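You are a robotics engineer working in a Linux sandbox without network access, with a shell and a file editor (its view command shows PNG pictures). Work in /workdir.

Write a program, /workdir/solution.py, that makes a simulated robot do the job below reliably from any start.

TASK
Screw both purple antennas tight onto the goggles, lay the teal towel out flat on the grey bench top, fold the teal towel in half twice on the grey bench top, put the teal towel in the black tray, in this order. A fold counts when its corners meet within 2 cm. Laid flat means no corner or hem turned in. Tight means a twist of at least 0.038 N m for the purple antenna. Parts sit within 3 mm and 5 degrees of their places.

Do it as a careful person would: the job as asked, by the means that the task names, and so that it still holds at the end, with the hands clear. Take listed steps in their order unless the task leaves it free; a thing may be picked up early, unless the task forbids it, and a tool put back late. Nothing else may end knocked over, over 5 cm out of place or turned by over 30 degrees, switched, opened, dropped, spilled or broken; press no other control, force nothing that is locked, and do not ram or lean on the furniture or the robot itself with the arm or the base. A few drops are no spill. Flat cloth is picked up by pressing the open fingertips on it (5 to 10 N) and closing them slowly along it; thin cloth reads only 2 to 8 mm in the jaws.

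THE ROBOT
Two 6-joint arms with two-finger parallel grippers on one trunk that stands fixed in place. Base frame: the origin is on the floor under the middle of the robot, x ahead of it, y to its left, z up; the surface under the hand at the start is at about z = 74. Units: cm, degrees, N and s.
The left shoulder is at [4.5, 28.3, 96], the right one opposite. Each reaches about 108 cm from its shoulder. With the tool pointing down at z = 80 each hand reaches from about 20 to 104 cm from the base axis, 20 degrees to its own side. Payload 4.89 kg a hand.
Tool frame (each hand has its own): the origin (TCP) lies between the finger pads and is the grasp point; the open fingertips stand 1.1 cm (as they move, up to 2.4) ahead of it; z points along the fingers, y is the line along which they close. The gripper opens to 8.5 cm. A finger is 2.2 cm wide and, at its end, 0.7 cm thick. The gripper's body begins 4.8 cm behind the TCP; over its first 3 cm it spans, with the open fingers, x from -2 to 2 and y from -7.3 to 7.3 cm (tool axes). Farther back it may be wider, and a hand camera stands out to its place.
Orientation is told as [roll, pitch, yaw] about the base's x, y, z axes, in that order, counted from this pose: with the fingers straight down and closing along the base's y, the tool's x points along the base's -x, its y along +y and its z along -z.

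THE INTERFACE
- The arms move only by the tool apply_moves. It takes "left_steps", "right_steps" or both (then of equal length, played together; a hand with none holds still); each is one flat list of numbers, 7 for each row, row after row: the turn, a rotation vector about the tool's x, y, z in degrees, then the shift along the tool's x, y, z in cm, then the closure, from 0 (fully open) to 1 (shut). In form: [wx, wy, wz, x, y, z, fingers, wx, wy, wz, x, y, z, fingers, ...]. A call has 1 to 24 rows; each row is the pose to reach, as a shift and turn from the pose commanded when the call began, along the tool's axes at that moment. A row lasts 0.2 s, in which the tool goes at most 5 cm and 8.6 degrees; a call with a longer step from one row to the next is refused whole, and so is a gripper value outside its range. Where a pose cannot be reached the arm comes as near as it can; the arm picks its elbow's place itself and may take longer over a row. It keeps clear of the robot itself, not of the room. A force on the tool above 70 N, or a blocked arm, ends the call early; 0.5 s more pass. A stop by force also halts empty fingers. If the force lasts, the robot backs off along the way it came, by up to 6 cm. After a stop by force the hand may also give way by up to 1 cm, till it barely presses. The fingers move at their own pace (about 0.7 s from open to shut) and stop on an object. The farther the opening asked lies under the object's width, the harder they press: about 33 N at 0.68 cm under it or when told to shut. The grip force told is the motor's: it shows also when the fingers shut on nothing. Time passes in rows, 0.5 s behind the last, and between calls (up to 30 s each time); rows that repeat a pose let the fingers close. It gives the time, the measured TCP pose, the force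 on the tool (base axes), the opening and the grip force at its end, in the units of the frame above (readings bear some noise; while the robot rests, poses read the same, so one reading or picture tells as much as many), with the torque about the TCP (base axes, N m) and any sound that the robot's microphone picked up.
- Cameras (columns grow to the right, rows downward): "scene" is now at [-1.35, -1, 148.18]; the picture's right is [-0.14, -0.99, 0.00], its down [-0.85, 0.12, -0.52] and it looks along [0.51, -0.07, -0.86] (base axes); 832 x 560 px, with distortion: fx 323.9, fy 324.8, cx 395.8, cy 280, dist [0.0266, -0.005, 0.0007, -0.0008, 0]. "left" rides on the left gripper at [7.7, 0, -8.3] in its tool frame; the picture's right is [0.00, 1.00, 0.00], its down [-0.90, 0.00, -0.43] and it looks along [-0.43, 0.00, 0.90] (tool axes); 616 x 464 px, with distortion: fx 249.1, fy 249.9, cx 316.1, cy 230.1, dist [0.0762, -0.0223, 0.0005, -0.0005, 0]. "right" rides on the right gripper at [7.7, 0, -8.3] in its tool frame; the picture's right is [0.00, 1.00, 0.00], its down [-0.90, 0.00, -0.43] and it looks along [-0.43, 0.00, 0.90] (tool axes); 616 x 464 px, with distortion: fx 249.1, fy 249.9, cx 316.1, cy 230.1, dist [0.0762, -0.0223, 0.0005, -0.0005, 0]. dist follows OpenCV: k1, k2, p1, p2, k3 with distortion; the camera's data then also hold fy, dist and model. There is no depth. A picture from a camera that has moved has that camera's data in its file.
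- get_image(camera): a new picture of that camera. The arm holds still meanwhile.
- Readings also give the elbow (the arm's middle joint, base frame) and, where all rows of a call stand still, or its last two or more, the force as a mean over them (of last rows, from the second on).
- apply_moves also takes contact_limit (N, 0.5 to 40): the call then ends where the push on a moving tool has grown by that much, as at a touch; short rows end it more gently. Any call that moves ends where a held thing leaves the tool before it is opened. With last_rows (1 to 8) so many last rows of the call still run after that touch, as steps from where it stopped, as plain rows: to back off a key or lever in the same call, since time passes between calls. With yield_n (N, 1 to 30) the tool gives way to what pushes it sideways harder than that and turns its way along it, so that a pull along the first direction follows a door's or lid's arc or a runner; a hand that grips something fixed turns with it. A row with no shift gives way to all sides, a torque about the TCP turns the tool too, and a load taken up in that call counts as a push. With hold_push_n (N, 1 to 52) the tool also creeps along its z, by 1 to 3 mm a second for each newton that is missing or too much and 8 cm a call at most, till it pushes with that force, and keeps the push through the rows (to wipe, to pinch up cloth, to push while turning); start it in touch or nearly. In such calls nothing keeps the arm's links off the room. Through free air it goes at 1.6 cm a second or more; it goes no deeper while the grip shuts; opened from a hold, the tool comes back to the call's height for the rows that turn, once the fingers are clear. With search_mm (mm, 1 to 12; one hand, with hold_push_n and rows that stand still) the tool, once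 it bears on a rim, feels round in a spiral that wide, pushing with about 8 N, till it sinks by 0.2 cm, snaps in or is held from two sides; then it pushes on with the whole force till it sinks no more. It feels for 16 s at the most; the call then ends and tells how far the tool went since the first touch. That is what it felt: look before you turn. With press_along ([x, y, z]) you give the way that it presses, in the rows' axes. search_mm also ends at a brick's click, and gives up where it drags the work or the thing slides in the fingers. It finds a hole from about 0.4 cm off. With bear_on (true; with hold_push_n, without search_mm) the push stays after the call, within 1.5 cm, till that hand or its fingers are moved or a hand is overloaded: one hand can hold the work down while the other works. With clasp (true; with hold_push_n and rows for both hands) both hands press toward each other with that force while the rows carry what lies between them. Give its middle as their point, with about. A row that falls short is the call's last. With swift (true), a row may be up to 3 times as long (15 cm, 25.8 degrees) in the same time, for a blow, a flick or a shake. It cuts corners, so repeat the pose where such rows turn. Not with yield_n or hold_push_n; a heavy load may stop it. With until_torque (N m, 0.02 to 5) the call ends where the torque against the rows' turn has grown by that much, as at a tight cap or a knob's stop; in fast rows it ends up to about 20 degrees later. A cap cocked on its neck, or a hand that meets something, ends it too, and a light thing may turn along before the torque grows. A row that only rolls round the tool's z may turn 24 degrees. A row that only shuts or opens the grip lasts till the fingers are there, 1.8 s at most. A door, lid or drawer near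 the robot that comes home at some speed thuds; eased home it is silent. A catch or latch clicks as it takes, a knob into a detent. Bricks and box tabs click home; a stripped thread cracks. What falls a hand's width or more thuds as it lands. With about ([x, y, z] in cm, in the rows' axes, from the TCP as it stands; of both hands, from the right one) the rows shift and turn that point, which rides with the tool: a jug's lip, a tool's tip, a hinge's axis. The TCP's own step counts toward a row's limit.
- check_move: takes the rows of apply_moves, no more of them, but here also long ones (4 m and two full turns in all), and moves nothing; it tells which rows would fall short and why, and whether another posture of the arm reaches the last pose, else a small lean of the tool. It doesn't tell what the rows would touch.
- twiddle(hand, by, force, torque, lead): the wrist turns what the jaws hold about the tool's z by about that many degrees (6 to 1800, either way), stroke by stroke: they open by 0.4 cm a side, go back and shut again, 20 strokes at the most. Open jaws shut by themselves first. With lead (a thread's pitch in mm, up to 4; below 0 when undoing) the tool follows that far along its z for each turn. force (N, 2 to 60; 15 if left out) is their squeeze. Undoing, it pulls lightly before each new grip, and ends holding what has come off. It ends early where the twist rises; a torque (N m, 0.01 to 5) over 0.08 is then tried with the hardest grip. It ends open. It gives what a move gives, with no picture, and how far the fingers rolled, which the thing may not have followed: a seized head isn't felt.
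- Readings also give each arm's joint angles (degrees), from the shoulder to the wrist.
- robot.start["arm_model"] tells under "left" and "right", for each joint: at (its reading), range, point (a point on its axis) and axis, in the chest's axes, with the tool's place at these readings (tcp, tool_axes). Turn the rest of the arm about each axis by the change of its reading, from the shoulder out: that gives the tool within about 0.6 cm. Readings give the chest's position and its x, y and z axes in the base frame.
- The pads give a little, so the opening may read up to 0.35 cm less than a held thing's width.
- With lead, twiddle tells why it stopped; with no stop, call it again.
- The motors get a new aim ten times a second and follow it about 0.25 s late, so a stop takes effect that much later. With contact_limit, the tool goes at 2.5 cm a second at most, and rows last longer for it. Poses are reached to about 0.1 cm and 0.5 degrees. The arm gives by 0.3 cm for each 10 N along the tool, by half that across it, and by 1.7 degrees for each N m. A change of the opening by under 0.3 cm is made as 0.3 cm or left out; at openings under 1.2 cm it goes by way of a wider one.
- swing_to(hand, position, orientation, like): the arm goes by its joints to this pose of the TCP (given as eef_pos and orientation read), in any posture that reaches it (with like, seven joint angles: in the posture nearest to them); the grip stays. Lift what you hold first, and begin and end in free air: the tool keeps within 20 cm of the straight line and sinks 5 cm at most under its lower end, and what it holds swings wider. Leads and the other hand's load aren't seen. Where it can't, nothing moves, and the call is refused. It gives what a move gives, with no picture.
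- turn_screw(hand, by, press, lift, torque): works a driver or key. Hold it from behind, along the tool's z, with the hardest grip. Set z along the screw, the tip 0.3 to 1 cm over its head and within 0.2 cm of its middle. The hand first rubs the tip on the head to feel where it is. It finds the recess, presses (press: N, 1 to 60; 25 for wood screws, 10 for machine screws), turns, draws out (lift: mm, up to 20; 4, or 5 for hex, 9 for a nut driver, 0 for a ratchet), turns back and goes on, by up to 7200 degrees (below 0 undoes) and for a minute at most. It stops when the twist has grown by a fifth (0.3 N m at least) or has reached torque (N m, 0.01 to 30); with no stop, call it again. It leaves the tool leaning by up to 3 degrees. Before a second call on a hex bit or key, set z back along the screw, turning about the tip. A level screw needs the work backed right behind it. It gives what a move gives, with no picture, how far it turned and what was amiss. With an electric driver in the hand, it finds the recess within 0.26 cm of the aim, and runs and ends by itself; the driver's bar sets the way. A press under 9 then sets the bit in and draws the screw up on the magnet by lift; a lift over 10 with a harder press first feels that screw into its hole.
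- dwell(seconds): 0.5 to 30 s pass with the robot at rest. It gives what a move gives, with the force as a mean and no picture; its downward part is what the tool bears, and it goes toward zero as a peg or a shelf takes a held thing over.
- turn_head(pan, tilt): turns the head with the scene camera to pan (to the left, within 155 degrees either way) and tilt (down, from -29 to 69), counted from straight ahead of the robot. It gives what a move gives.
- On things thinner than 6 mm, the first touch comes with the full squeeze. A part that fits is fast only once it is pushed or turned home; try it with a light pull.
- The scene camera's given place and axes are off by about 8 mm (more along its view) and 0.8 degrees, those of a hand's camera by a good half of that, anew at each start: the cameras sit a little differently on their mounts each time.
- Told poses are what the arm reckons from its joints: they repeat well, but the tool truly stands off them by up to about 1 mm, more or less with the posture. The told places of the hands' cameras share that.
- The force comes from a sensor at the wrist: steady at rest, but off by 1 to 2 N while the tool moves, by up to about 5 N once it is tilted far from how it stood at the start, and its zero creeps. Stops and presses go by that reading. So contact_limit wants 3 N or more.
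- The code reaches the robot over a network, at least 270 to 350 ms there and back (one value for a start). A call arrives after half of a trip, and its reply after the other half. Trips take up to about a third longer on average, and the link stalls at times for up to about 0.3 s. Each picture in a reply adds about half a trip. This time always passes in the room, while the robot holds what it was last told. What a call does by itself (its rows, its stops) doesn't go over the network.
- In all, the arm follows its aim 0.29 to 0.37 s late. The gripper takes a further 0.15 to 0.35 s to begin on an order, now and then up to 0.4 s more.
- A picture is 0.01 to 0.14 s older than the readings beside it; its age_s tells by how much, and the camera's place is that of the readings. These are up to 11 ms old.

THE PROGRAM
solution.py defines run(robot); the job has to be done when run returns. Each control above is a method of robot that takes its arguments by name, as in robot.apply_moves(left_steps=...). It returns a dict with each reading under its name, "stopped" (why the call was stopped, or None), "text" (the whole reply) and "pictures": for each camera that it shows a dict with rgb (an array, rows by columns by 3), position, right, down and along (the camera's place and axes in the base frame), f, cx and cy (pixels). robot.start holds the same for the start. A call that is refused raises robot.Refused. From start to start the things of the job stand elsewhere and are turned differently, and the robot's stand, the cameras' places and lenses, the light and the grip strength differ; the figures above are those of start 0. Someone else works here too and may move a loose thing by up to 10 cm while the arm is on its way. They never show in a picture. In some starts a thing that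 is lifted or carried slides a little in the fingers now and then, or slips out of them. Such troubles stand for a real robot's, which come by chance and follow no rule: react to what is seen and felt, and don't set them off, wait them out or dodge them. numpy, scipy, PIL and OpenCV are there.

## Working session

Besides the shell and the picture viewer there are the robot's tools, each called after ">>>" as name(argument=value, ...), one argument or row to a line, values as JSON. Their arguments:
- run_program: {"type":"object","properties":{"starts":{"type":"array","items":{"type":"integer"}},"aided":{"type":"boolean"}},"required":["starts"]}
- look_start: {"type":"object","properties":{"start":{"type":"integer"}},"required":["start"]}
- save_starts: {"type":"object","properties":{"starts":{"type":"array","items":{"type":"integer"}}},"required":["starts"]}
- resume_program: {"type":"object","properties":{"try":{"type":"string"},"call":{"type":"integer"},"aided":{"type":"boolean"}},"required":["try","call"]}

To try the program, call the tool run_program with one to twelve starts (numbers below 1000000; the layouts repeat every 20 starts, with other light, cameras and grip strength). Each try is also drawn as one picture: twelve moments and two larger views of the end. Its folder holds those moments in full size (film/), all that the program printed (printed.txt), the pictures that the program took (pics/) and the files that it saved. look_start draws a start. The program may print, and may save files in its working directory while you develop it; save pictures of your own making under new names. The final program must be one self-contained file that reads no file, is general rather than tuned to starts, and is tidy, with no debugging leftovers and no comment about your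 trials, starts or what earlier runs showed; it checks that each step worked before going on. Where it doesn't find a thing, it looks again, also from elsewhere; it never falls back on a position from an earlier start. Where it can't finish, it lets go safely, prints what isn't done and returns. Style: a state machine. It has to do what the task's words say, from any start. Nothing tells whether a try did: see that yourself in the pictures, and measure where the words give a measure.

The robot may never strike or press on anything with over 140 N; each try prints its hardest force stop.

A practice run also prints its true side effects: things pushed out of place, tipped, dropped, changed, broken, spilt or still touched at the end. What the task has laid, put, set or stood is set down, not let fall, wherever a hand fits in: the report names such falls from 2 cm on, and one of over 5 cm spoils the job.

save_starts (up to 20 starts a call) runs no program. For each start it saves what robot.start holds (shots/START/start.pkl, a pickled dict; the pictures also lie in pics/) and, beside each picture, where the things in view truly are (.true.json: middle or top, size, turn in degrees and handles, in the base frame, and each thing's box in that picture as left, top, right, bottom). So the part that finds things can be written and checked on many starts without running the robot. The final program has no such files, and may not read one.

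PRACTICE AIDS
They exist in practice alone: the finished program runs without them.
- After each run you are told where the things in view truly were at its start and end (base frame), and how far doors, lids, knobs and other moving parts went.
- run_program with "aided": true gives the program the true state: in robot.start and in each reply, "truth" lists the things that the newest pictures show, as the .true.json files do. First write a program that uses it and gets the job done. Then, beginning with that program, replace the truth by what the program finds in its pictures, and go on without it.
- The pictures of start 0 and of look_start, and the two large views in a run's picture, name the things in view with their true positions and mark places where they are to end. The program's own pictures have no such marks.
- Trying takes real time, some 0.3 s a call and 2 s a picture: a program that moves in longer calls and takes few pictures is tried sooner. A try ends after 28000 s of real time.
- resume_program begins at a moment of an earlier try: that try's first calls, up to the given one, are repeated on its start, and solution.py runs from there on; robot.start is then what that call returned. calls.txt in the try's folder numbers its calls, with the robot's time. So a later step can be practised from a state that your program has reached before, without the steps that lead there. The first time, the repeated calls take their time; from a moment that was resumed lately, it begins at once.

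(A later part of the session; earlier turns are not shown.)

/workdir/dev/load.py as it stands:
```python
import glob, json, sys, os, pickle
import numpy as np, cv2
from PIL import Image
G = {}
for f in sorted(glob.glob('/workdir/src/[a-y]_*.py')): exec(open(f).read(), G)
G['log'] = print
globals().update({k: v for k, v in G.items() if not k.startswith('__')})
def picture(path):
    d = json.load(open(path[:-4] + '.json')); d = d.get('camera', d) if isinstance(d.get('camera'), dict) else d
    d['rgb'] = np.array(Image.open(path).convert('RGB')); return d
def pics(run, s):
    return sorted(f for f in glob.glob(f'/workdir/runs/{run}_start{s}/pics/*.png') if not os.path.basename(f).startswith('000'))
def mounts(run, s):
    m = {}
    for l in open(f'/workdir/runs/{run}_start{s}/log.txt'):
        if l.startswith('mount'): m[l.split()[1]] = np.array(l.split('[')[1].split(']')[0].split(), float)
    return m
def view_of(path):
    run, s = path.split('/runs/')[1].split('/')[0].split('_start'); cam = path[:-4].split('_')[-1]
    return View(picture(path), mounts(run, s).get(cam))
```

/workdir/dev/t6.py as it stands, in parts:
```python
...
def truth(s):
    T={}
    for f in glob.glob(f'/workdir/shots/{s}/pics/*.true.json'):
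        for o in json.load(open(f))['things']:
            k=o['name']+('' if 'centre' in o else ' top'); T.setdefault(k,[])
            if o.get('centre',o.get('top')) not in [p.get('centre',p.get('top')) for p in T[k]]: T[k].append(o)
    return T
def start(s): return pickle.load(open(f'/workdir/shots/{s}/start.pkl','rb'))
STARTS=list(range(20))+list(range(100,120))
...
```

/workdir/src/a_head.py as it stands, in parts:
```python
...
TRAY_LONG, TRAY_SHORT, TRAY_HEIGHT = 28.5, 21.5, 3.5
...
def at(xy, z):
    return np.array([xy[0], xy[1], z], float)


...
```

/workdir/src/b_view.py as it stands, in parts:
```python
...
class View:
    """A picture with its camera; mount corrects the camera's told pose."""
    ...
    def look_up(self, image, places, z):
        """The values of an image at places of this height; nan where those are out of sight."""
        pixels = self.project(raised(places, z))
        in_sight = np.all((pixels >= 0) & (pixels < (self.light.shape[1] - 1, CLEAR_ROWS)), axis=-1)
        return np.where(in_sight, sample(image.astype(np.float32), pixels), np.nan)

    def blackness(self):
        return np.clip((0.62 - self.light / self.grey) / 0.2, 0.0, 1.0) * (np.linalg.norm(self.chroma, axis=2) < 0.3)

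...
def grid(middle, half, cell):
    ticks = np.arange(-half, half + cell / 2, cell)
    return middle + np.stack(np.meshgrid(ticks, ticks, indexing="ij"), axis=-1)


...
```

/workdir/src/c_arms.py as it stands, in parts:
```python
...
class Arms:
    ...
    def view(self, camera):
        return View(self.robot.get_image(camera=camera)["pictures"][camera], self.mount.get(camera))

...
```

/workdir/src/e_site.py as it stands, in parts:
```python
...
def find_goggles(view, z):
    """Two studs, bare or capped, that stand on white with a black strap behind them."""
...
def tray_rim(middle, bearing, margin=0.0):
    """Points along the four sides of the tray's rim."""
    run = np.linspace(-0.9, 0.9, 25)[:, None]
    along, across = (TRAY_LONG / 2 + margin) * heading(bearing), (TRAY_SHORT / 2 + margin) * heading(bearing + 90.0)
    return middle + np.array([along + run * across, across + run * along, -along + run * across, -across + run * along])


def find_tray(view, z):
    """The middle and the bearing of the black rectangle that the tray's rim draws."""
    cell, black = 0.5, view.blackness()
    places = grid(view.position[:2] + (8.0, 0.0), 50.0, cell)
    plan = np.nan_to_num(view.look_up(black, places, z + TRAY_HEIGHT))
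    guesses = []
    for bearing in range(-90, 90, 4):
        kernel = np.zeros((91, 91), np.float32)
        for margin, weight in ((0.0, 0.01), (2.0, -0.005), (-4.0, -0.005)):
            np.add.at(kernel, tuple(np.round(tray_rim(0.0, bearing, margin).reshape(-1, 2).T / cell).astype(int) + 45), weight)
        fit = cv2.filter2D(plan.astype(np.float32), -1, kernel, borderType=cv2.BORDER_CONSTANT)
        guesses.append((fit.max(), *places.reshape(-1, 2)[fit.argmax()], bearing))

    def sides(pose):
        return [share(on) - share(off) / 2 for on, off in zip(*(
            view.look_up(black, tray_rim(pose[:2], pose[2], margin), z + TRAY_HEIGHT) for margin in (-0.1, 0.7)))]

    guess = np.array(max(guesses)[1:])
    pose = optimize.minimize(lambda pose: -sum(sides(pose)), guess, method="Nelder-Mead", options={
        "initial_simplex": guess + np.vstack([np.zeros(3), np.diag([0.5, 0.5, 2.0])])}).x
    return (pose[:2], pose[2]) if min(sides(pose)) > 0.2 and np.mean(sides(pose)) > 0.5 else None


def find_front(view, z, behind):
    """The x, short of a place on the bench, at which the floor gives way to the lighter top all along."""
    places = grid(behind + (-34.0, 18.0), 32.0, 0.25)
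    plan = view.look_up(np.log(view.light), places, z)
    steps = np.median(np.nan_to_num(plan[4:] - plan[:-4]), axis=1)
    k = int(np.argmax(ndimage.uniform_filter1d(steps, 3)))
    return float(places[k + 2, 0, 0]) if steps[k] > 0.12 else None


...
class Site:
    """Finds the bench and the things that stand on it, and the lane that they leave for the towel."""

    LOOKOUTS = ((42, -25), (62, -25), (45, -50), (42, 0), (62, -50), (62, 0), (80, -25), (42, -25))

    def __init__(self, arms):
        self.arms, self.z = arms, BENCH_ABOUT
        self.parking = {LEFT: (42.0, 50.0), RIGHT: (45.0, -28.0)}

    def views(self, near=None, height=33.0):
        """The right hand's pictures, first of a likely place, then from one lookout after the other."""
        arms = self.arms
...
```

>>> run_program(
  starts=[0,1,2,6,7,8,10,11,14,15,17,19],
  aided=true,
)

```text
start 0: the program crashed; ended at 39 s after 22 calls; force stops 0; side effects: none; picture: runs/054_start0/film.png
truly, at the start (base frame, cm): video goggles middle [31.5, -10.3, 76.6], turned 123.0 degrees; purple antenna middle [56.8, -22.8, 74.8], turned 45.0 degrees; purple antenna middle [51.7, -28.4, 74.8], turned 152.0 degrees; teal towel middle [47.5, 4.2, 76.1], its own corners [[45.8, 6.1, 74.3], [38.9, -5.5, 74.7], [64.9, 5.4, 74.3], [40.1, 15.3, 75.2]], 32% lying open; grey bench top top [54.9, 26.0, 74.0], turned -90.0 degrees; black tray top [38.9, -41.8, 74.4], turned -90.0 degrees; antenna holder middle [48.9, -19.0, 74.9], turned -90.0 degrees; black tray middle [38.9, -41.8, 75.7], turned -90.0 degrees
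truly, at the end (base frame, cm): video goggles middle [31.5, -10.3, 76.6], turned 123.0 degrees; purple antenna middle [56.8, -22.8, 74.8], turned 45.0 degrees; purple antenna middle [51.7, -28.4, 74.8], turned 152.0 degrees; teal towel middle [47.5, 4.2, 76.1], its own corners [[45.8, 6.1, 74.3], [38.9, -5.5, 74.7], [64.9, 5.4, 74.3], [40.1, 15.3, 75.2]], 32% lying open; grey bench top top [54.9, 26.0, 74.0], turned -90.0 degrees; black tray top [38.9, -41.8, 74.4], turned -90.0 degrees; antenna holder middle [48.9, -19.0, 74.9], turned -90.0 degrees; black tray middle [38.9, -41.8, 75.7], turned -90.0 degrees
Traceback (most recent call last):
  File "solution.py", line 1408, in run
    site.survey(); b = things(robot.start, "grey bench top")[0]["top"]
    ~~~~~~~~~~~^^
  File "solution.py", line 708, in survey
    raise Setback("the goggles, the tray or the bench's edge cannot be seen")
<run_path>.Setback: the goggles, the tray or the bench's edge cannot be seen

start 1: the program ran to its end; ended at 247 s after 129 calls; force stops 0; side effects: none; picture: runs/054_start1/film.png
truly, at the start (base frame, cm): video goggles middle [41.7, -35.2, 76.6], turned 88.0 degrees; purple antenna middle [50.4, -43.4, 74.8], turned 168.0 degrees; purple antenna middle [33.3, -27.5, 74.8], turned -95.0 degrees; teal towel middle [51.1, -10.5, 76.5], its own corners [[49.5, -8.0, 74.3], [43.7, -19.6, 74.9], [57.8, -6.9, 74.3], [43.0, 0.7, 74.3]], 24% lying open; grey bench top top [59.9, 11.0, 74.0], turned -90.0 degrees; black tray top [43.9, -56.8, 74.4], turned -90.0 degrees; antenna holder middle [53.9, -34.0, 74.9], turned -90.0 degrees; black tray middle [43.9, -56.8, 75.7], turned -90.0 degrees
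truly, at the end (base frame, cm): video goggles middle [41.7, -35.2, 76.6], turned 88.0 degrees; purple antenna middle [66.8, -35.4, 76.3], turned -179.0 degrees; purple antenna middle [33.3, -27.5, 74.8], turned -95.0 degrees; teal towel middle [51.1, -10.5, 76.5], its own corners [[49.5, -8.0, 74.3], [43.7, -19.6, 74.9], [57.8, -6.9, 74.3], [43.0, 0.7, 74.3]], 24% lying open; grey bench top top [59.9, 11.0, 74.0], turned -90.0 degrees; black tray top [43.9, -56.8, 74.4], turned -90.0 degrees; antenna holder middle [53.9, -34.0, 74.9], turned -90.0 degrees; folded orange t-shirt middle [44.3, 73.2, 77.1], turned -89.0 degrees; folded orange t-shirt middle [45.2, 73.7, 75.0], turned -91.0 degrees; black tray middle [43.9, -56.8, 75.7], turned -90.0 degrees
done 0 fails 0 t 246.0

start 2: the program crashed; ended at 37 s after 22 calls; force stops 0; side effects: none; picture: runs/054_start2/film.png
truly, at the start (base frame, cm): video goggles middle [49.7, -9.7, 76.6], turned -178.0 degrees; purple antenna middle [64.6, -17.9, 74.8], turned 125.0 degrees; purple antenna middle [64.9, -11.2, 75.5], turned -130.0 degrees; teal towel middle [53.7, 11.9, 76.6], its own corners [[51.4, 15.5, 74.3], [46.9, 2.2, 74.9], [61.7, 16.2, 74.9], [45.5, 23.1, 74.3]], 24% lying open; grey bench top top [69.9, 31.0, 74.0], turned -90.0 degrees; black tray top [53.9, -36.8, 74.4], turned -90.0 degrees; black tray middle [53.9, -36.8, 75.7], turned -90.0 degrees; antenna holder middle [62.3, -10.2, 74.9], turned -90.0 degrees
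truly, at the end (base frame, cm): video goggles middle [49.7, -9.7, 76.6], turned -178.0 degrees; purple antenna middle [64.6, -17.9, 74.8], turned 125.0 degrees; purple antenna middle [64.9, -11.2, 75.5], turned -130.0 degrees; teal towel middle [53.7, 11.9, 76.6], its own corners [[51.4, 15.5, 74.3], [46.9, 2.2, 74.9], [61.7, 16.2, 74.9], [45.5, 23.1, 74.3]], 24% lying open; grey bench top top [69.9, 31.0, 74.0], turned -90.0 degrees; black tray top [53.9, -36.8, 74.4], turned -90.0 degrees; black tray middle [53.9, -36.8, 75.7], turned -90.0 degrees; antenna holder middle [62.3, -10.2, 74.9], turned -90.0 degrees
Traceback (most recent call last):
  File "solution.py", line 1408, in run
    site.survey(); b = things(robot.start, "grey bench top")[0]["top"]
    ~~~~~~~~~~~^^
  File "solution.py", line 708, in survey
    raise Setback("the goggles, the tray or the bench's edge cannot be seen")
<run_path>.Setback: the goggles, the tray or the bench's edge cannot be seen

start 6: the program crashed; ended at 40 s after 22 calls; force stops 0; side effects: none; picture: runs/054_start6/film.png
truly, at the start (base frame, cm): video goggles middle [35.1, -13.2, 76.6], turned -1.0 degrees; purple antenna middle [56.4, -17.9, 74.8], turned -121.0 degrees; purple antenna middle [54.5, -13.9, 74.8], turned -132.0 degrees; teal towel middle [47.1, 2.4, 76.3], its own corners [[46.2, 4.3, 74.3], [39.3, -5.7, 74.6], [57.4, -4.8, 77.1], [40.4, 15.1, 74.3]], 24% lying open; grey bench top top [54.9, 26.0, 74.0], turned -90.0 degrees; black tray top [38.9, -41.8, 74.4], turned -90.0 degrees; antenna holder middle [48.9, -19.0, 74.9], turned -90.0 degrees; black tray middle [38.9, -41.8, 75.7], turned -90.0 degrees
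truly, at the end (base frame, cm): video goggles middle [35.1, -13.2, 76.6], turned -1.0 degrees; purple antenna middle [56.4, -17.9, 74.8], turned -121.0 degrees; purple antenna middle [54.5, -13.9, 74.8], turned -132.0 degrees; teal towel middle [47.1, 2.4, 76.3], its own corners [[46.2, 4.3, 74.3], [39.3, -5.7, 74.6], [57.4, -4.8, 77.1], [40.4, 15.1, 74.3]], 24% lying open; grey bench top top [54.9, 26.0, 74.0], turned -90.0 degrees; black tray top [38.9, -41.8, 74.4], turned -90.0 degrees; antenna holder middle [48.9, -19.0, 74.9], turned -90.0 degrees; black tray middle [38.9, -41.8, 75.7], turned -90.0 degrees
Traceback (most recent call last):
  File "solution.py", line 1408, in run
    site.survey(); b = things(robot.start, "grey bench top")[0]["top"]
    ~~~~~~~~~~~^^
  File "solution.py", line 708, in survey
    raise Setback("the goggles, the tray or the bench's edge cannot be seen")
<run_path>.Setback: the goggles, the tray or the bench's edge cannot be seen

start 7: the program crashed; ended at 39 s after 22 calls; force stops 0; side effects: none; picture: runs/054_start7/film.png
truly, at the start (base frame, cm): video goggles middle [40.3, -16.4, 76.6], turned -66.0 degrees; purple antenna middle [61.2, -15.4, 74.8], turned -148.0 degrees; purple antenna middle [63.6, -30.1, 74.8], turned 36.0 degrees; teal towel middle [56.4, -2.0, 76.4], its own corners [[54.9, 0.9, 74.3], [48.9, -10.9, 75.0], [63.9, -0.2, 74.3], [48.6, 9.6, 74.3]], 24% lying open; grey bench top top [64.9, 21.0, 74.0], turned -90.0 degrees; black tray top [48.9, -46.8, 74.4], turned -90.0 degrees; antenna holder middle [58.9, -24.0, 74.9], turned -90.0 degrees; black tray middle [48.9, -46.8, 75.7], turned -90.0 degrees
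truly, at the end (base frame, cm): video goggles middle [40.3, -16.4, 76.6], turned -66.0 degrees; purple antenna middle [61.2, -15.4, 74.8], turned -148.0 degrees; purple antenna middle [63.6, -30.1, 74.8], turned 36.0 degrees; teal towel middle [56.4, -2.0, 76.4], its own corners [[54.9, 0.9, 74.3], [48.9, -10.9, 75.0], [63.9, -0.2, 74.3], [48.6, 9.6, 74.3]], 24% lying open; grey bench top top [64.9, 21.0, 74.0], turned -90.0 degrees; black tray top [48.9, -46.8, 74.4], turned -90.0 degrees; antenna holder middle [58.9, -24.0, 74.9], turned -90.0 degrees; black tray middle [48.9, -46.8, 75.7], turned -90.0 degrees; folded orange t-shirt middle [49.4, 83.2, 77.1], turned -89.0 degrees
Traceback (most recent call last):
  File "solution.py", line 1408, in run
    site.survey(); b = things(robot.start, "grey bench top")[0]["top"]
    ~~~~~~~~~~~^^
  File "solution.py", line 708, in survey
    raise Setback("the goggles, the tray or the bench's edge cannot be seen")
<run_path>.Setback: the goggles, the tray or the bench's edge cannot be seen

start 8: the program crashed; ended at 40 s after 22 calls; force stops 0; side effects: none; picture: runs/054_start8/film.png
truly, at the start (base frame, cm): video goggles middle [43.9, -14.4, 76.6], turned 91.0 degrees; purple antenna middle [68.0, -19.1, 74.8], turned -11.0 degrees; purple antenna middle [59.5, -23.6, 75.4], turned 4.0 degrees; teal towel middle [51.7, 3.7, 76.6], its own corners [[50.4, 6.2, 74.3], [44.9, -5.7, 74.4], [57.4, -6.0, 78.8], [44.0, 16.4, 74.3]], 24% lying open; grey bench top top [64.9, 26.0, 74.0], turned -90.0 degrees; black tray top [48.9, -41.8, 74.4], turned -90.0 degrees; black tray middle [48.9, -41.8, 75.7], turned -90.0 degrees; antenna holder middle [60.7, -17.4, 74.9], turned -88.0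 degrees
truly, at the end (base frame, cm): video goggles middle [43.9, -14.4, 76.6], turned 91.0 degrees; purple antenna middle [68.0, -19.1, 74.8], turned -11.0 degrees; purple antenna middle [59.5, -23.6, 75.4], turned 4.0 degrees; teal towel middle [51.7, 3.7, 76.6], its own corners [[50.4, 6.2, 74.3], [44.9, -5.7, 74.4], [57.4, -6.0, 78.8], [44.0, 16.4, 74.3]], 24% lying open; grey bench top top [64.9, 26.0, 74.0], turned -90.0 degrees; black tray top [48.9, -41.8, 74.4], turned -90.0 degrees; black tray middle [48.9, -41.8, 75.7], turned -90.0 degrees; antenna holder middle [60.7, -17.4, 74.9], turned -88.0 degrees
Traceback (most recent call last):
  File "solution.py", line 1408, in run
    site.survey(); b = things(robot.start, "grey bench top")[0]["top"]
    ~~~~~~~~~~~^^
  File "solution.py", line 708, in survey
    raise Setback("the goggles, the tray or the bench's edge cannot be seen")
<run_path>.Setback: the goggles, the tray or the bench's edge cannot be seen

start 10: the program crashed; ended at 42 s after 22 calls; force stops 0; side effects: none; picture: runs/054_start10/film.png
truly, at the start (base frame, cm): video goggles middle [47.6, -18.3, 76.6], turned -73.0 degrees; purple antenna middle [70.5, -28.8, 74.8], turned 92.0 degrees; purple antenna middle [62.9, -32.0, 74.8], turned -2.0 degrees; teal towel middle [59.3, 8.0, 76.6], its own corners [[56.9, 11.1, 74.3], [52.6, -2.2, 74.7], [64.9, 13.5, 74.4], [52.4, 19.3, 74.3]], 25% lying open; grey bench top top [69.9, 21.0, 74.0], turned -90.0 degrees; black tray top [53.9, -46.8, 74.4], turned -90.0 degrees; antenna holder middle [63.9, -24.0, 74.9], turned -90.0 degrees; black tray middle [53.9, -46.8, 75.7], turned -90.0 degrees
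truly, at the end (base frame, cm): video goggles middle [47.6, -18.3, 76.6], turned -73.0 degrees; purple antenna middle [70.5, -28.8, 74.8], turned 92.0 degrees; purple antenna middle [62.9, -32.0, 74.8], turned -2.0 degrees; teal towel middle [59.3, 8.0, 76.6], its own corners [[56.9, 11.1, 74.3], [52.6, -2.2, 74.7], [64.9, 13.5, 74.4], [52.4, 19.3, 74.3]], 25% lying open; grey bench top top [69.9, 21.0, 74.0], turned -90.0 degrees; black tray top [53.9, -46.8, 74.4], turned -90.0 degrees; antenna holder middle [63.9, -24.0, 74.9], turned -90.0 degrees; black tray middle [53.9, -46.8, 75.7], turned -90.0 degrees; folded orange t-shirt middle [54.4, 83.2, 77.1], turned -89.0 degrees
Traceback (most recent call last):
  File "solution.py", line 1408, in run
    site.survey(); b = things(robot.start, "grey bench top")[0]["top"]
    ~~~~~~~~~~~^^
  File "solution.py", line 708, in survey
    raise Setback("the goggles, the tray or the bench's edge cannot be seen")
<run_path>.Setback: the goggles, the tray or the bench's edge cannot be seen

start 11: the program crashed; ended at 37 s after 22 calls; force stops 0; side effects: none; picture: runs/054_start11/film.png
truly, at the start (base frame, cm): video goggles middle [46.4, -28.5, 76.6], turned -39.0 degrees; purple antenna middle [67.4, -41.8, 74.8], turned 39.0 degrees; purple antenna middle [60.3, -33.3, 74.8], turned 178.0 degrees; teal towel middle [56.3, -2.4, 76.4], its own corners [[55.4, 1.5, 74.3], [49.9, -11.6, 74.5], [63.7, -10.6, 77.6], [49.2, 11.2, 74.3]], 25% lying open; grey bench top top [69.9, 11.0, 74.0], turned -90.0 degrees; black tray top [53.9, -56.8, 74.4], turned -90.0 degrees; antenna holder middle [63.9, -34.0, 74.9], turned -90.0 degrees; black tray middle [53.9, -56.8, 75.7], turned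 -90.0 degrees
truly, at the end (base frame, cm): video goggles middle [46.4, -28.5, 76.6], turned -39.0 degrees; purple antenna middle [67.4, -41.8, 74.8], turned 39.0 degrees; purple antenna middle [60.3, -33.3, 74.8], turned 178.0 degrees; teal towel middle [56.3, -2.4, 76.4], its own corners [[55.4, 1.5, 74.3], [49.9, -11.6, 74.5], [63.7, -10.6, 77.6], [49.2, 11.2, 74.3]], 25% lying open; grey bench top top [69.9, 11.0, 74.0], turned -90.0 degrees; black tray top [53.9, -56.8, 74.4], turned -90.0 degrees; folded orange t-shirt middle [54.4, 73.2, 77.1], turned -89.0 degrees; folded orange t-shirt middle [55.2, 73.7, 75.0], turned -91.0 degrees; antenna holder middle [63.9, -34.0, 74.9], turned -90.0 degrees
Traceback (most recent call last):
  File "solution.py", line 1408, in run
    site.survey(); b = things(robot.start, "grey bench top")[0]["top"]
    ~~~~~~~~~~~^^
  File "solution.py", line 708, in survey
    raise Setback("the goggles, the tray or the bench's edge cannot be seen")
<run_path>.Setback: the goggles, the tray or the bench's edge cannot be seen

start 14: the program ran to its end; ended at 379 s after 143 calls; force stops 0; side effects: none; picture: runs/054_start14/film.png
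truly, at the start (base frame, cm): video goggles middle [49.6, -26.7, 76.6], turned 130.0 degrees; purple antenna middle [78.3, -28.1, 74.8], turned -80.0 degrees; purple antenna middle [61.1, -37.1, 74.8], turned 40.0 degrees; teal towel middle [68.0, -9.2, 76.5], its own corners [[66.9, -6.7, 74.3], [59.9, -17.9, 74.6], [77.8, -15.8, 74.9], [61.5, 3.0, 74.3]], 26% lying open; grey bench top top [74.9, 11.0, 74.0], turned -90.0 degrees; black tray top [58.9, -56.8, 74.4], turned -90.0 degrees; antenna holder middle [68.9, -34.0, 74.9], turned -90.0 degrees; black tray middle [58.9, -56.8, 75.7], turned -90.0 degrees
truly, at the end (base frame, cm): video goggles middle [49.5, -23.6, 76.6], turned 87.0 degrees; purple antenna middle [52.5, -29.2, 80.7], turned 32.0 degrees; purple antenna middle [53.1, -18.2, 80.7], turned 69.0 degrees; teal towel middle [68.0, -9.2, 76.5], its own corners [[66.9, -6.7, 74.3], [59.9, -17.9, 74.6], [77.8, -15.8, 74.9], [61.5, 3.0, 74.3]], 26% lying open; grey bench top top [74.9, 11.0, 74.0], turned -90.0 degrees; black tray top [58.9, -56.8, 74.4], turned -90.0 degrees; antenna holder middle [68.9, -34.0, 74.9], turned -90.0 degrees; folded orange t-shirt middle [59.4, 73.2, 77.1], turned -89.0 degrees; folded orange t-shirt middle [60.2, 73.7, 75.0], turned -91.0 degrees
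done 2 fails 0 t 378.0

start 15: the program crashed; ended at 41 s after 22 calls; force stops 0; side effects: none; picture: runs/054_start15/film.png
truly, at the start (base frame, cm): video goggles middle [31.9, -14.1, 76.6], turned 59.0 degrees; purple antenna middle [37.7, -31.7, 74.8], turned -1.0 degrees; purple antenna middle [30.6, -32.5, 74.8], turned 91.0 degrees; teal towel middle [50.1, 7.8, 76.4], its own corners [[48.9, 10.1, 74.3], [41.2, -0.4, 74.9], [56.9, -1.1, 77.0], [43.2, 17.7, 74.3]], 25% lying open; grey bench top top [54.9, 21.0, 74.0], turned -90.0 degrees; black tray top [38.9, -46.8, 74.4], turned -90.0 degrees; antenna holder middle [48.9, -24.0, 74.9], turned -90.0 degrees; black tray middle [38.9, -46.8, 75.7], turned -90.0 degrees
truly, at the end (base frame, cm): video goggles middle [31.9, -14.1, 76.6], turned 59.0 degrees; purple antenna middle [37.7, -31.7, 74.8], turned -1.0 degrees; purple antenna middle [30.6, -32.5, 74.8], turned 91.0 degrees; teal towel middle [50.1, 7.8, 76.4], its own corners [[48.9, 10.1, 74.3], [41.2, -0.4, 74.9], [56.9, -1.1, 77.0], [43.2, 17.7, 74.3]], 25% lying open; grey bench top top [54.9, 21.0, 74.0], turned -90.0 degrees; black tray top [38.9, -46.8, 74.4], turned -90.0 degrees; antenna holder middle [48.9, -24.0, 74.9], turned -90.0 degrees; black tray middle [38.9, -46.8, 75.7], turned -90.0 degrees; folded orange t-shirt middle [40.2, 83.7, 75.0], turned -91.0 degrees
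Traceback (most recent call last):
  File "solution.py", line 1408, in run
    site.survey(); b = things(robot.start, "grey bench top")[0]["top"]
    ~~~~~~~~~~~^^
  File "solution.py", line 708, in survey
    raise Setback("the goggles, the tray or the bench's edge cannot be seen")
<run_path>.Setback: the goggles, the tray or the bench's edge cannot be seen

start 17: the program ran to its end; ended at 255 s after 132 calls; force stops 0; side effects: none; picture: runs/054_start17/film.png
truly, at the start (base frame, cm): video goggles middle [35.4, -25.6, 76.6], turned 1.0 degrees; purple antenna middle [46.6, -14.6, 74.8], turned 60.0 degrees; purple antenna middle [57.6, -21.0, 74.8], turned 7.0 degrees; teal towel middle [53.0, -1.1, 76.6], its own corners [[52.4, 1.2, 74.3], [44.0, -9.0, 74.7], [60.8, -0.2, 75.3], [49.3, 14.2, 74.3]], 25% lying open; grey bench top top [59.9, 21.0, 74.0], turned -90.0 degrees; black tray top [43.9, -46.8, 74.4], turned -90.0 degrees; antenna holder middle [53.9, -24.0, 74.9], turned -90.0 degrees; black tray middle [43.9, -46.8, 75.7], turned -90.0 degrees
truly, at the end (base frame, cm): video goggles middle [35.4, -25.6, 76.6], turned 1.0 degrees; purple antenna middle [46.6, -14.6, 74.8], turned 60.0 degrees; purple antenna middle [66.8, -26.8, 76.3], turned 178.0 degrees; teal towel middle [53.0, -1.1, 76.6], its own corners [[52.4, 1.2, 74.3], [44.0, -9.0, 74.7], [60.8, -0.2, 75.3], [49.3, 14.2, 74.3]], 25% lying open; grey bench top top [59.9, 21.0, 74.0], turned -90.0 degrees; black tray top [43.9, -46.8, 74.4], turned -90.0 degrees; antenna holder middle [53.9, -24.0, 74.9], turned -90.0 degrees; black tray middle [43.9, -46.8, 75.7], turned -90.0 degrees; folded orange t-shirt middle [44.3, 83.2, 77.1], turned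 -89.0 degrees; folded orange t-shirt middle [45.2, 83.7, 75.0], turned -91.0 degrees
done 0 fails 1 t 254.1

start 19: the program ran to its end; ended at 256 s after 129 calls; force stops 0; side effects: none; picture: runs/054_start19/film.png
truly, at the start (base frame, cm): video goggles middle [55.5, -4.1, 76.6], turned 6.0 degrees; purple antenna middle [47.3, -15.0, 74.8], turned -129.0 degrees; purple antenna middle [76.9, -23.5, 74.8], turned -114.0 degrees; teal towel middle [61.7, 16.2, 76.4], its own corners [[60.7, 19.0, 74.3], [54.9, 6.8, 74.7], [67.4, 7.8, 78.3], [57.8, 31.1, 74.3]], 23% lying open; grey bench top top [74.9, 31.0, 74.0], turned -90.0 degrees; black tray top [58.9, -36.8, 74.4], turned -90.0 degrees; antenna holder middle [68.9, -14.0, 74.9], turned -90.0 degrees; black tray middle [58.9, -36.8, 75.7], turned -90.0 degrees
truly, at the end (base frame, cm): video goggles middle [55.5, -4.1, 76.6], turned 6.0 degrees; purple antenna middle [47.3, -15.0, 74.8], turned -129.0 degrees; purple antenna middle [81.6, -12.8, 76.3], turned 179.0 degrees; teal towel middle [61.7, 16.2, 76.4], its own corners [[60.7, 19.0, 74.3], [54.9, 6.8, 74.7], [67.4, 7.8, 78.3], [57.8, 31.1, 74.3]], 23% lying open; grey bench top top [74.9, 31.0, 74.0], turned -90.0 degrees; black tray top [58.9, -36.8, 74.4], turned -90.0 degrees; antenna holder middle [68.9, -14.0, 74.9], turned -90.0 degrees; black tray middle [58.9, -36.8, 75.7], turned -90.0 degrees
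done 0 fails 0 t 255.7
```

```bash
cd /workdir; for s in 0 1 2; do echo "== $s"; cut -c1-260 runs/053_start$s/log.txt | grep -v "^STOP stopped in row.*force on the tool changed"; done
```

```text
== 0
== 1
== 2cut: runs/053_start0/log.txt: No such file or directory
cut: runs/053_start1/log.txt: No such file or directory
cut: runs/053_start2/log.txt: No such file or directory
```

```bash
cd /workdir && for s in 14 1; do echo "== $s"; cut -c1-250 runs/054_start$s/log.txt | grep -v "^STOP stopped in row.*force on the tool changed" | head -48; done; cd dev; python3 - <<'E'
from load import *
ims=[]
for s in (0,2,10):
    fs=[f for f in pics('054',s) if 'right' in f]
    for f in fs[1:]:
        v=view_of(f); g=find_goggles(v,74); t=find_tray(v,74); print(s,os.path.basename(f),v.position.round(),None if g is None else g.middle.round(1),t, g and find_front(v,74,g.middle))
E
```

```text
== 14
mount left [ 0.09  0.27 -1.4   0.07  0.22  0.88] 0.55
mount right [-0.27 -0.22  0.31  0.15  0.08 -0.16] 0.5166666666666667
SITE t 17.1 front -0.5 tray [0.3 2.4] -0 [ 49.9 -26.8] [array([ 77.5, -28.3]), array([ 62.2, -38.1])] 168 right -9.1 [([78.3, -28.1, 74.8], -80.0, 87), ([61.1, -37.1, 74.8], 40.0, 87), ([49.6, -26.7, 76.6], 130.0, 0)]
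SPOT [  7.25749335 -49.39604188] [ 82.15749335 -38.39604188] z 73.98 t 26.4 [82.12, -38.42, 88.02] [0.1, -0.1, 0.0] F [0.5, 0.8, -0.1] w 0.00 gf 34.6 
EXAM [ 77.02 -28.3   75.69] [ 79.73 -27.81  75.57] [([78.3, -28.1, 74.8], -80.0, 87), ([61.1, -37.1, 74.8], 40.0, 87), ([49.6, -26.7, 76.6], 130.0, 0)]
FETCH [0. 0.] skew 0 open 3.1 slope 3
  closed t 45.5 [77.03, -28.3, 76.56] [-0.4, -0.1, 10.3] F [-0.5, -0.1, 0.3] w 1.69 gf 44.9 
  set down -0.02 t 54.0 [82.2, -38.4, 76.57] [0.1, -0.1, -89.7] F [0.3, 0.3, 1.1] w 1.69 gf 44.8 stopped in row 7 (right hand): the force on the tool changed by as much as was asked; the commanded pose now lies on the row's line, as far along as t
EXAM [ 82.11 -38.47  75.77] [ 82.15 -41.18  75.8 ] [([82.2, -39.7, 74.8], -180.0, 87), ([61.1, -37.1, 74.8], 40.0, 87), ([49.6, -26.7, 76.6], 130.0, 0)]
  closed t 74.5 [82.11, -37.57, 76.69] [0.4, 44.8, 90.6] F [-0.5, 0.3, 1.3] w 1.69 gf 35.5 
  set down 0.01 t 81.8 [82.11, -40.23, 78.59] [0.5, -42.2, 90.3] F [0.4, 1.7, 0.0] w 1.69 gf 34.9 stopped in row 7 (right hand): the force on the tool changed by as much as was asked; the commanded pose now lies on the row's line, as far along as t
EXAM [ 82.   -38.45  78.49] [ 81.99 -38.46  74.81] [([82.1, -38.5, 76.3], 180.0, 0), ([61.1, -37.1, 74.8], 40.0, 87), ([49.6, -26.7, 76.6], 130.0, 0)]
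  closed t 103.8 [82.01, -38.45, 78.98] [0.0, -0.1, -97.5] F [0.6, 0.0, 0.7] w 1.64 gf 42.8 
  nut pixel [321.5 264.2] [array([321.7, 264.2]), array([321.5, 264.6])]
STUD [array([ 55.62, -28.87,  79.23])] [array([ 48.7 , -20.34]), array([ 55.71, -28.69])]
SEAT sunk 0.56 t 120.6 [55.63, -28.93, 83.62] [-0.2, -0.2, 154.6] F [0.6, -0.8, 1.1] w 1.64 gf 42.7 stopped in row 8 (right hand): the force on the tool changed by as much as was asked; the commanded pose now lies on the row's line, as far along as t
  stroke t 124.8 [55.66, -28.91, 83.54] [-0.2, -0.2, -155.4] F [-1.1, 0.7, 3.2] w 1.64 gf 43.1  [-0.13, -0.1, 0.01] [([55.7, -28.9, 80.9], 123.0, 0), ([61.1, -37.1, 74.8], 40.0, 87), ([49.6, -26.8, 76.6], 129.0, 0)]
  closed t 133.9 [55.66, -28.87, 83.46] [0.2, -0.3, 154.7] F [0.3, -0.1, 0.3] w 1.64 gf 40.8 
  stroke t 138.1 [55.65, -28.86, 83.39] [0.1, -0.2, -155.2] F [-0.1, -0.4, 3.5] w 1.64 gf 40.3  [0.04, 0.04, -0.01] [([55.7, -28.9, 80.8], 173.0, 0), ([61.1, -37.1, 74.8], 40.0, 87), ([49.6, -26.8, 76.6], 129.0, 0)]
  twiddle t 163.9 [55.63, -28.84, 83.21] [0.2, -0.1, -135.4] F [-0.2, 0.6, 1.1] w 2.47 gf 0.1  ['fingers rolled: 360.0', 'strokes: 3'] [([55.7, -28.9, 80.7], 172.0, 0), ([61.1, -37.1, 74.8], 40.0, 87), ([49.6, -26.7, 76.6], 129.0, 0)]
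  twiddle t 189.5 [55.58, -28.83, 83.23] [0.1, -0.2, -77.8] F [0.5, 0.4, -0.1] w 2.47 gf 0.0 the twist at the wrist rose to the torque asked for ['fingers rolled: 107.0', 'strokes: 3'] [([55.6, -28.8, 80.7], 49.0, 0), ([61.1, -37.1, 74.8], 40.0, 87),
TIGHT True 190.9
SURVEY [ 51.3 -24.3] [array([ 53.28284253, -18.15660338])] [array([ 62.24265981, -38.06256034])] [([55.6, -28.8, 80.7], 49.0, 0), ([61.1, -37.1, 74.8], 40.0, 87), ([51.0, -24.3, 76.6], 104.0, 0)]
EXAM [ 61.81 -38.07  75.78] [ 60.06 -35.98  75.75] [([55.6, -28.8, 80.7], 49.0, 0), ([61.1, -37.1, 74.8], 40.0, 87), ([51.0, -24.3, 76.6], 104.0, 0)]
FETCH [0. 0.] skew 0 open 3.1 slope 1
  closed t 225.2 [61.86, -38.08, 76.61] [-0.1, -0.1, -50.1] F [0.5, 0.4, 0.9] w 1.69 gf 44.8 
  set down -0.00 t 234.5 [82.12, -38.34, 76.59] [0.0, 0.2, 90.2] F [1.0, 0.1, 1.0] w 1.69 gf 45.1 stopped in row 7 (right hand): the force on the tool changed by as much as was asked; the commanded pose now lies on the row's line, as far along as t
EXAM [ 82.03 -38.36  75.75] [ 82.04 -41.09  75.77] [([55.6, -28.8, 80.7], 49.0, 0), ([82.2, -39.6, 74.8], 180.0, 87), ([51.0, -24.3, 76.6], 104.0, 0)]
  closed t 259.6 [82.1, -37.48, 76.72] [0.0, 44.8, 90.3] F [0.3, 0.3, 0.8] w 1.69 gf 44.8 
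  set down -0.03 t 267.1 [82.32, -40.29, 78.53] [-0.3, -42.1, 90.5] F [1.0, 2.3, 0.4] w 1.69 gf 44.8 stopped in row 8 (right hand): the force on the tool changed by as much as was asked; the commanded pose now lies on the row's line, as far along as 
EXAM [ 82.2  -38.49  78.49] [ 82.17 -38.52  74.82] [([55.6, -28.8, 80.7], 49.0, 0), ([82.3, -38.5, 76.3], -180.0, 0), ([51.0, -24.3, 76.6], 104.0, 0)]
  closed t 287.6 [82.19, -38.52, 79.0] [-0.2, 0.2, -97.6] F [0.5, 0.4, 0.9] w 1.64 gf 42.6 
  nut pixel [321.7 263.8] [array([322.2, 263.7]), array([322.3, 263.9])]
STUD [array([ 52.92, -18.15,  79.19])] [array([ 52.98, -18.19]), array([ 55.62, -28.77])]
SEAT sunk 0.56 t 302.5 [52.89, -18.15, 83.64] [-0.3, -0.1, 166.8] F [0.4, 0.7, 1.5] w 1.64 gf 42.1 stopped in row 8 (right hand): the force on the tool changed by as much as was asked; the commanded pose now lies on the row's line, as far along as t 
  stroke t 306.7 [52.85, -18.18, 83.55] [-0.2, -0.1, -142.5] F [-0.2, 0.4, 0.5] w 1.64 gf 42.5  [-0.04, -0.01, 0.01] [([55.5, -28.8, 80.7], 48.0, 0), ([52.9, -18.2, 80.9], 136.0, 0), ([50.9, -24.3, 76.6], 104.0, 0)]
  closed t 315.9 [52.9, -18.17, 83.52] [-0.1, -0.2, 167.1] F [-0.1, 0.5, 0.1] w 1.64 gf 40.2 
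  stroke t 320.1 [52.91, -18.13, 83.45] [-0.1, 0.0, -143.3] F [-0.1, -0.3, 3.1] w 1.64 gf 40.2  [-0.18, 0.08, 0.01] [([55.5, -28.9, 80.7], 48.0, 0), ([52.9, -18.2, 80.8], -174.0, 0), ([50.9, -24.3, 76.6], 103.0, 0)]
  twiddle t 345.8 [53.02, -18.2, 83.28] [0.3, -0.1, -122.3] F [0.6, 0.2, 0.0] w 2.47 gf 0.1  ['fingers rolled: 360.0', 'strokes: 3'] [([55.5, -28.9, 80.7], 48.0, 0), ([53.0, -18.2, 80.7], -174.0, 0), ([51.0, -24.3, 76.6], 103.0, 0)]
  twiddle t 370.9 [53.04, -18.23, 83.28] [0.1, -0.2, -58.2] F [-0.2, 0.4, 0.7] w 2.47 gf 0.1 the twist at the wrist rose to the torque asked for ['fingers rolled: 86.0', 'strokes: 3'] [([52.5, -29.2, 80.7], 32.0, 0), ([53.1, -18.2, 80.7], 69.0, 0), (
TIGHT True 372.2
SURVEY [ 49.9 -23.5] [] [] [([52.5, -29.2, 80.7], 32.0, 0), ([53.1, -18.2, 80.7], 69.0, 0), ([49.5, -23.6, 76.6], 87.0, 0)]
== 1
mount left [-0.02  0.5   0.49  0.01 -0.05 -0.04] 0.5833333333333334
mount right [-0.04  0.36  1.11  0.02  0.04 -0.07] 0.6
SITE t 21.6 front -0.9 tray [-0.1  1.4] -1 [ 41.5 -35.4] [array([ 50.6, -42.3]), array([ 32. , -27.5])] 174 right -16.8 [([50.4, -43.4, 74.8], 168.0, 87), ([33.3, -27.5, 74.8], -95.0, 87), ([41.7, -35.2, 76.6], 88.0, 0)]
SPOT [  6.89636778 -46.39042355] [ 66.79636778 -35.39042355] z 73.97 t 30.9 [66.8, -35.38, 88.0] [0.3, 0.1, 0.0] F [-0.1, 0.2, -1.0] w 0.00 gf 16.9 
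EXAM [ 50.65 -42.24  75.07] [ 50.1  -44.86  75.32] [([50.4, -43.4, 74.8], 168.0, 87), ([33.3, -27.5, 74.8], -95.0, 87), ([41.7, -35.2, 76.6], 88.0, 0)]
FETCH [0. 0.] skew 0 open 3.1 slope -5
  closed t 46.8 [50.67, -42.21, 76.58] [-0.1, -0.1, -101.7] F [-0.1, 0.0, 0.7] w 1.67 gf 17.9 
  set down -0.04 t 53.6 [66.85, -35.35, 76.54] [-0.1, 0.2, -90.2] F [-0.5, 0.3, -0.1] w 1.63 gf 17.4 stopped in row 7 (right hand): the force on the tool changed by as much as was asked; the commanded pose now lies on the row's line, as far along as 
EXAM [ 66.79 -35.35  75.07] [ 66.82 -38.15  75.08] [([66.8, -36.5, 74.8], 180.0, 87), ([33.3, -27.5, 74.8], -95.0, 87), ([41.7, -35.2, 76.6], 88.0, 0)]
  closed t 73.0 [66.79, -34.39, 76.77] [-0.2, 45.2, 90.6] F [0.0, 1.0, 4.5] w 1.67 gf 20.9 
  set down -0.19 t 80.6 [66.84, -37.32, 78.44] [-0.4, -41.8, 91.0] F [-0.4, -0.2, -0.2] w 1.67 gf 21.0 stopped in row 9 (right hand): the force on the tool changed by as much as was asked; the commanded pose now lies on the row's line, as far along a
EXAM [ 66.78 -35.49  77.99] [ 66.74 -35.5   73.9 ] [([66.8, -35.4, 76.3], -179.0, 0), ([33.3, -27.5, 74.8], -95.0, 87), ([41.7, -35.2, 76.6], 88.0, 0)]
EXAM [ 66.82 -35.48  78.  ] [ 66.74 -35.46  73.81] [([66.8, -35.4, 76.3], -179.0, 0), ([33.3, -27.5, 74.8], -95.0, 87), ([41.7, -35.2, 76.6], 88.0, 0)]
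EXAM [ 66.79 -35.5   77.95] [ 66.74 -35.53  73.83] [([66.8, -35.4, 76.3], -179.0, 0), ([33.3, -27.5, 74.8], -95.0, 87), ([41.7, -35.2, 76.6], 88.0, 0)]
EXAM [ 66.78 -35.5   77.99] [ 66.77 -35.5   73.83] [([66.8, -35.4, 76.3], -179.0, 0), ([33.3, -27.5, 74.8], -95.0, 87), ([41.7, -35.2, 76.6], 88.0, 0)]
EXAM [ 66.79 -35.51  77.98] [ 66.71 -35.49  73.78] [([66.8, -35.4, 76.3], -179.0, 0), ([33.3, -27.5, 74.8], -95.0, 87), ([41.7, -35.2, 76.6], 88.0, 0)]
EXAM [ 66.8  -35.5   77.98] [ 66.72 -35.52  73.8 ] [([66.8, -35.4, 76.3], -179.0, 0), ([33.3, -27.5, 74.8], -95.0, 87), ([41.7, -35.2, 76.6], 88.0, 0)]
EXAM [ 66.79 -35.51  77.96] [ 66.77 -35.51  73.85] [([66.8, -35.4, 76.3], -179.0, 0), ([33.3, -27.5, 74.8], -95.0, 87), ([41.7, -35.2, 76.6], 88.0, 0)]
EXAM [ 66.81 -35.51  77.96] [ 66.73 -35.49  73.81] [([66.8, -35.4, 76.3], -179.0, 0), ([33.3, -27.5, 74.8], -95.0, 87), ([41.7, -35.2, 76.6], 88.0, 0)]
EXAM [ 66.8  -35.49  77.98] [ 66.75 -35.54  73.84] [([66.8, -35.4, 76.3], -179.0, 0), ([33.3, -27.5, 74.8], -95.0, 87), ([41.7, -35.2, 76.6], 88.0, 0)]
EXAM [ 66.8  -35.52  77.97] [ 66.77 -35.53  73.84] [([66.8, -35.4, 76.3], -179.0, 0), ([33.3, -27.5, 74.8], -95.0, 87), ([41.7, -35.2, 76.6], 88.0, 0)]
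EXAM [ 66.8  -35.5   77.95] [ 66.7  -35.49  73.76] [([66.8, -35.4, 76.3], -179.0, 0), ([33.3, -27.5, 74.8], -95.0, 87), ([41.7, -35.2, 76.6], 88.0, 0)]
EXAM [ 66.8  -35.51  77.91] [ 66.73 -35.51  73.72] [([66.8, -35.4, 76.3], -179.0, 0), ([33.3, -27.5, 74.8], -95.0, 87), ([41.7, -35.2, 76.6], 88.0, 0)]
EXAM [ 66.78 -35.5   77.99] [ 66.78 -35.51  73.89] [([66.8, -35.4, 76.3], -179.0, 0), ([33.3, -27.5, 74.8], -95.0, 87), ([41.7, -35.2, 76.6], 88.0, 0)]
EXAM [ 66.79 -35.52  77.99] [ 66.71 -35.52  73.81] [([66.8, -35.4, 76.3], -179.0, 0), ([33.3, -27.5, 74.8], -95.0, 87), ([41.7, -35.2, 76.6], 88.0, 0)]
0 009_right.png [ 34. -25. 116.] [ 31.4 -10.3] (array([ 38.85993759, -41.2385523 ]), np.float64(0.12019951444230575)) None
0 012_right.png [ 54. -25. 116.] None None None
0 014_right.png [ 37. -50. 116.] None None None
0 017_right.png [ 34.  -0. 116.] [ 31.5 -10.2] None None
0 019_right.png [ 54. -50. 116.] None None None
0 022_right.png [ 54.  -0. 116.] None None None
0 025_right.png [ 72. -25. 116.] None None None
0 027_right.png [ 34. -25. 116.] [ 31.4 -10.3] (array([ 38.83666416, -41.25777316]), np.float64(0.11789381567962061)) None
2 009_right.png [ 35. -25. 115.] [ 49.4 -10. ] None 34.90119723502276
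2 012_right.png [ 55. -25. 115.] [49.8 -9.9] None None
2 014_right.png [ 38. -50. 115.] None None None
2 017_right.png [ 35.   0. 115.] None None None
2 019_right.png [ 55. -50. 115.] None None None
2 022_right.png [ 54.   0. 115.] [49.8 -9.7] None None
2 024_right.png [ 72. -25. 115.] None None None
2 027_right.png [ 34. -25. 115.] [ 49.5 -10. ] None 34.96905354110155
10 010_right.png [ 35. -25. 115.] [ 47.8 -18.4] None 35.06917999577474
10 012_right.png [ 55. -25. 115.] None None None
10 015_right.png [ 38. -50. 115.] [ 47.8 -18.5] None None
10 017_right.png [ 35.  -0. 115.] [ 47.8 -18.2] None 35.068180194764636
10 020_right.png [ 55. -50. 115.] None None None
10 023_right.png [ 55.  -0. 115.] None None None
10 025_right.png [ 73. -25. 115.] None None None
10 028_right.png [ 35. -25. 115.] [ 47.8 -18.4] None 35.09326427681246
```

```bash
cd /workdir && grep -h "EXAM\|SETB\|FETCH\|SITE\|SPOT" runs/054_start1[79]/log.txt | cut -c1-200 | awk 'NR<9 || (NR>22 && NR<30)'; python3 - <<'E'
p='/workdir/src/e_site.py'; s=open(p).read()
a=s.index("def find_tray"); b=s.index("def find_front")
s=s[:a]+'''def find_tray(view, z):
    """The middle and the bearing of the black rectangle that the tray's rim draws."""
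    cell, black = 0.5, view.blackness()
    places = grid(view.position[:2] + (8.0, 0.0), 50.0, cell)
    plan = np.nan_to_num(view.look_up(black, places, z + TRAY_HEIGHT)).astype(np.float32)
    guesses = []
    for bearing in range(-90, 90, 3):
        kernel = np.zeros((91, 91), np.float32)
        for margin, weight in ((-0.2, 0.01), (0.9, -0.006)):
            np.add.at(kernel, tuple(np.round(tray_rim(0.0, bearing, margin).reshape(-1, 2).T / cell).astype(int) + 45), weight)
        fit = cv2.filter2D(plan, -1, kernel, borderType=cv2.BORDER_CONSTANT)
        guesses.append((fit.max(), *places.reshape(-1, 2)[fit.argmax()], bearing))
    _, *middle, bearing = max(guesses)
    sides = sorted(map(share, view.look_up(black, tray_rim(middle, bearing, -0.2), z + TRAY_HEIGHT)))
    return (np.array(middle), float(bearing)) if sides[1] > 0.55 and max(guesses)[0] > 0.33 else None


'''+s[b:]
s=s.replace("LOOKOUTS = ((42, -25), (62, -25), (45, -50), (42, 0), (62, -50), (62, 0), (80, -25), (42, -25))","LOOKOUTS = ((37, -20), (52, -40), (66, -25), (42, 0), (42, -55), (62, -55), (62, 0), (80, -25), (32, -15))")
open(p,'w').write(s)
E
cd dev; python3 - <<'E'
from t6 import *
for s in (0,1,2,6,7,8,10,11,14,15):
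    fs=[f for f in pics('054',s) if 'right' in f][1:9]; b=truth(s)['grey bench top top'][0]['top']; o=[]
    for f in fs:
        v=view_of(f); t=find_tray(v,74)
        if v.position[2]>110: o.append('-' if t is None else '%s%.0f'%((t[0]-(b[0]-16,b[1]-67.8)).round(1),t[1]))
    print(s,*o)
print([ (s,(t[0]-(b[0]-16,b[1]-67.8)).round(0).tolist()) for s in STARTS for t in [find_tray(View(start(s)['pictures']['right']),74)] for b in [truth(s%20)['grey bench top top'][0]['top']] if t])
E
```

```text
SITE t 16.4 front -0.9 tray [-0.1  0.1] 0 [ 35.5 -25.4] [array([ 57.7, -22.1]), array([ 47.6, -15.1])] 175 right -9.4 [([46.6, -14.6, 74.8], 60.0, 87), ([57.6, -21.0, 74.8], 7.0, 87), ([35.4, -25.6, 7
SPOT [  6.85868108 -47.70602283] [ 66.75868108 -26.70602283] z 73.98 t 25.4 [66.76, -26.71, 87.98] [0.0, 0.0, -0.1] F [-0.2, 0.4, -0.3] w 0.00 gf 24.7 
EXAM [ 57.72 -22.28  75.4 ] [ 57.41 -19.53  75.43] [([46.6, -14.6, 74.8], 60.0, 87), ([57.6, -21.0, 74.8], 7.0, 87), ([35.4, -25.6, 76.6], 1.0, 0)]
FETCH [0.2 1.3] skew -90 open 6.0 slope -0
SETBACK a move was stopped: the arm fell short t 51.4 [66.27, -27.84, 86.85] [-0.1, -0.2, 175.9] F [-0.1, 0.4, 0.2] w 4.59 gf 29.2  [([46.6, -14.6, 74.8], 60.0, 87), ([66.5, -27.8, 85.4], 176.0, 87), 
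EXAM [ 67.01 -25.5   75.42] [ 66.86 -28.25  75.44] [([46.6, -14.6, 74.8], 60.0, 87), ([67.0, -26.7, 74.8], 176.0, 87), ([35.4, -25.6, 76.6], 1.0, 0)]
EXAM [ 66.78 -26.77  78.26] [ 66.76 -26.81  74.28] [([46.6, -14.6, 74.8], 60.0, 87), ([66.8, -26.8, 76.3], 178.0, 0), ([35.4, -25.6, 76.6], 1.0, 0)]
EXAM [ 66.82 -26.8   78.28] [ 66.75 -26.76  74.26] [([46.6, -14.6, 74.8], 60.0, 87), ([66.8, -26.8, 76.3], 178.0, 0), ([35.4, -25.6, 76.6], 1.0, 0)]
EXAM [ 75.89 -23.02  74.83] [ 78.52 -24.22  74.74] [([47.3, -15.0, 74.8], -129.0, 87), ([76.9, -23.5, 74.8], -114.0, 87), ([55.5, -4.1, 76.6], 6.0, 0)]
FETCH [0. 0.] skew 0 open 3.1 slope 2
EXAM [ 81.68 -12.82  74.77] [ 81.69 -15.64  74.78] [([47.3, -15.0, 74.8], -129.0, 87), ([81.6, -14.0, 74.8], -180.0, 87), ([55.5, -4.1, 76.6], 6.0, 0)]
EXAM [ 81.62 -12.92  77.76] [ 81.63 -12.94  73.46] [([47.3, -15.0, 74.8], -129.0, 87), ([81.6, -12.8, 76.3], 179.0, 0), ([55.5, -4.1, 76.6], 6.0, 0)]
EXAM [ 81.64 -12.9   77.81] [ 81.58 -12.86  73.47] [([47.3, -15.0, 74.8], -129.0, 87), ([81.6, -12.8, 76.3], 179.0, 0), ([55.5, -4.1, 76.6], 6.0, 0)]
EXAM [ 81.64 -12.9   77.83] [ 81.6  -12.92  73.57] [([47.3, -15.0, 74.8], -129.0, 87), ([81.6, -12.8, 76.3], 179.0, 0), ([55.5, -4.1, 76.6], 6.0, 0)]
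EXAM [ 81.62 -12.92  77.81] [ 81.63 -12.91  73.58] [([47.3, -15.0, 74.8], -129.0, 87), ([81.6, -12.8, 76.3], 179.0, 0), ([55.5, -4.1, 76.6], 6.0, 0)]
0 [-0.2  0.7]0 - [-0.2  0.1]0 - - - - [-0.1  0.6]0
1 [-0.3  1.7]0 - [-0.3  0.2]0 -
2 - [-0.4  0.3]0 [ 0.1 -0.2]0 - [ 0.1 -0.2]0 - - -
6 [0.1 0.5]0 - [0.1 0. ]0 - - - - [0.1 0.6]0
7 [0.6 0.8]0 [0.2 0.9]0 [0.6 0.3]0 - [ 0.1 -0.1]0 - - [0.6 0.9]0
8 [-0.2  0.7]0 [-0.1  0.6]0 [-0.2  0.2]0 - [-0.2  0.2]0 - - [-0.2  0.6]0
10 [0.3 0.3]0 [0.3 0.3]0 [ 0.2 -0.2]0 - [ 0.3 -0.1]0 - - [0.4 0.4]0
11 [-0.2  1.3]0 - [ 0.3 -0.1]0 - [-0.2 -0.2]0 - - [-0.1  1.3]0
14 - [0.3 2.5]0 [-0.2 -0. ]0
15 [0.1 0.9]0 - [-0.3  0.4]0 - - - - [0.1 0.9]0
[(0, [1.0, 1.0]), (1, [-0.0, -0.0]), (2, [-1.0, 0.0]), (3, [-1.0, 0.0]), (4, [0.0, -0.0]), (5, [-0.0, 0.0]), (7, [0.0, 1.0]), (9, [-1.0, 1.0]), (10, [0.0, -0.0]), (11, [-1.0, -0.0]), (14, [0.0, 1.0]), (16, [1.0, -0.0]), (18, [0.0, 0.0]), (19, [-1.0, 0.0]), (101, [-0.0, 0.0]), (102, [-0.0, 2.0]), (104, [0.0, 0.0]), (107, [1.0, 0.0]), (108, [-1.0, 1.0]), (110, [-0.0, 0.0]), (111, [-1.0, 0.0]), (112, [0.0, 1.0]), (113, [0.0, 0.0]), (115, [-1.0, 1.0]), (116, [0.0, 1.0]), (118, [-1.0, 1.0]), (119, [0.0, -0.0])]
```

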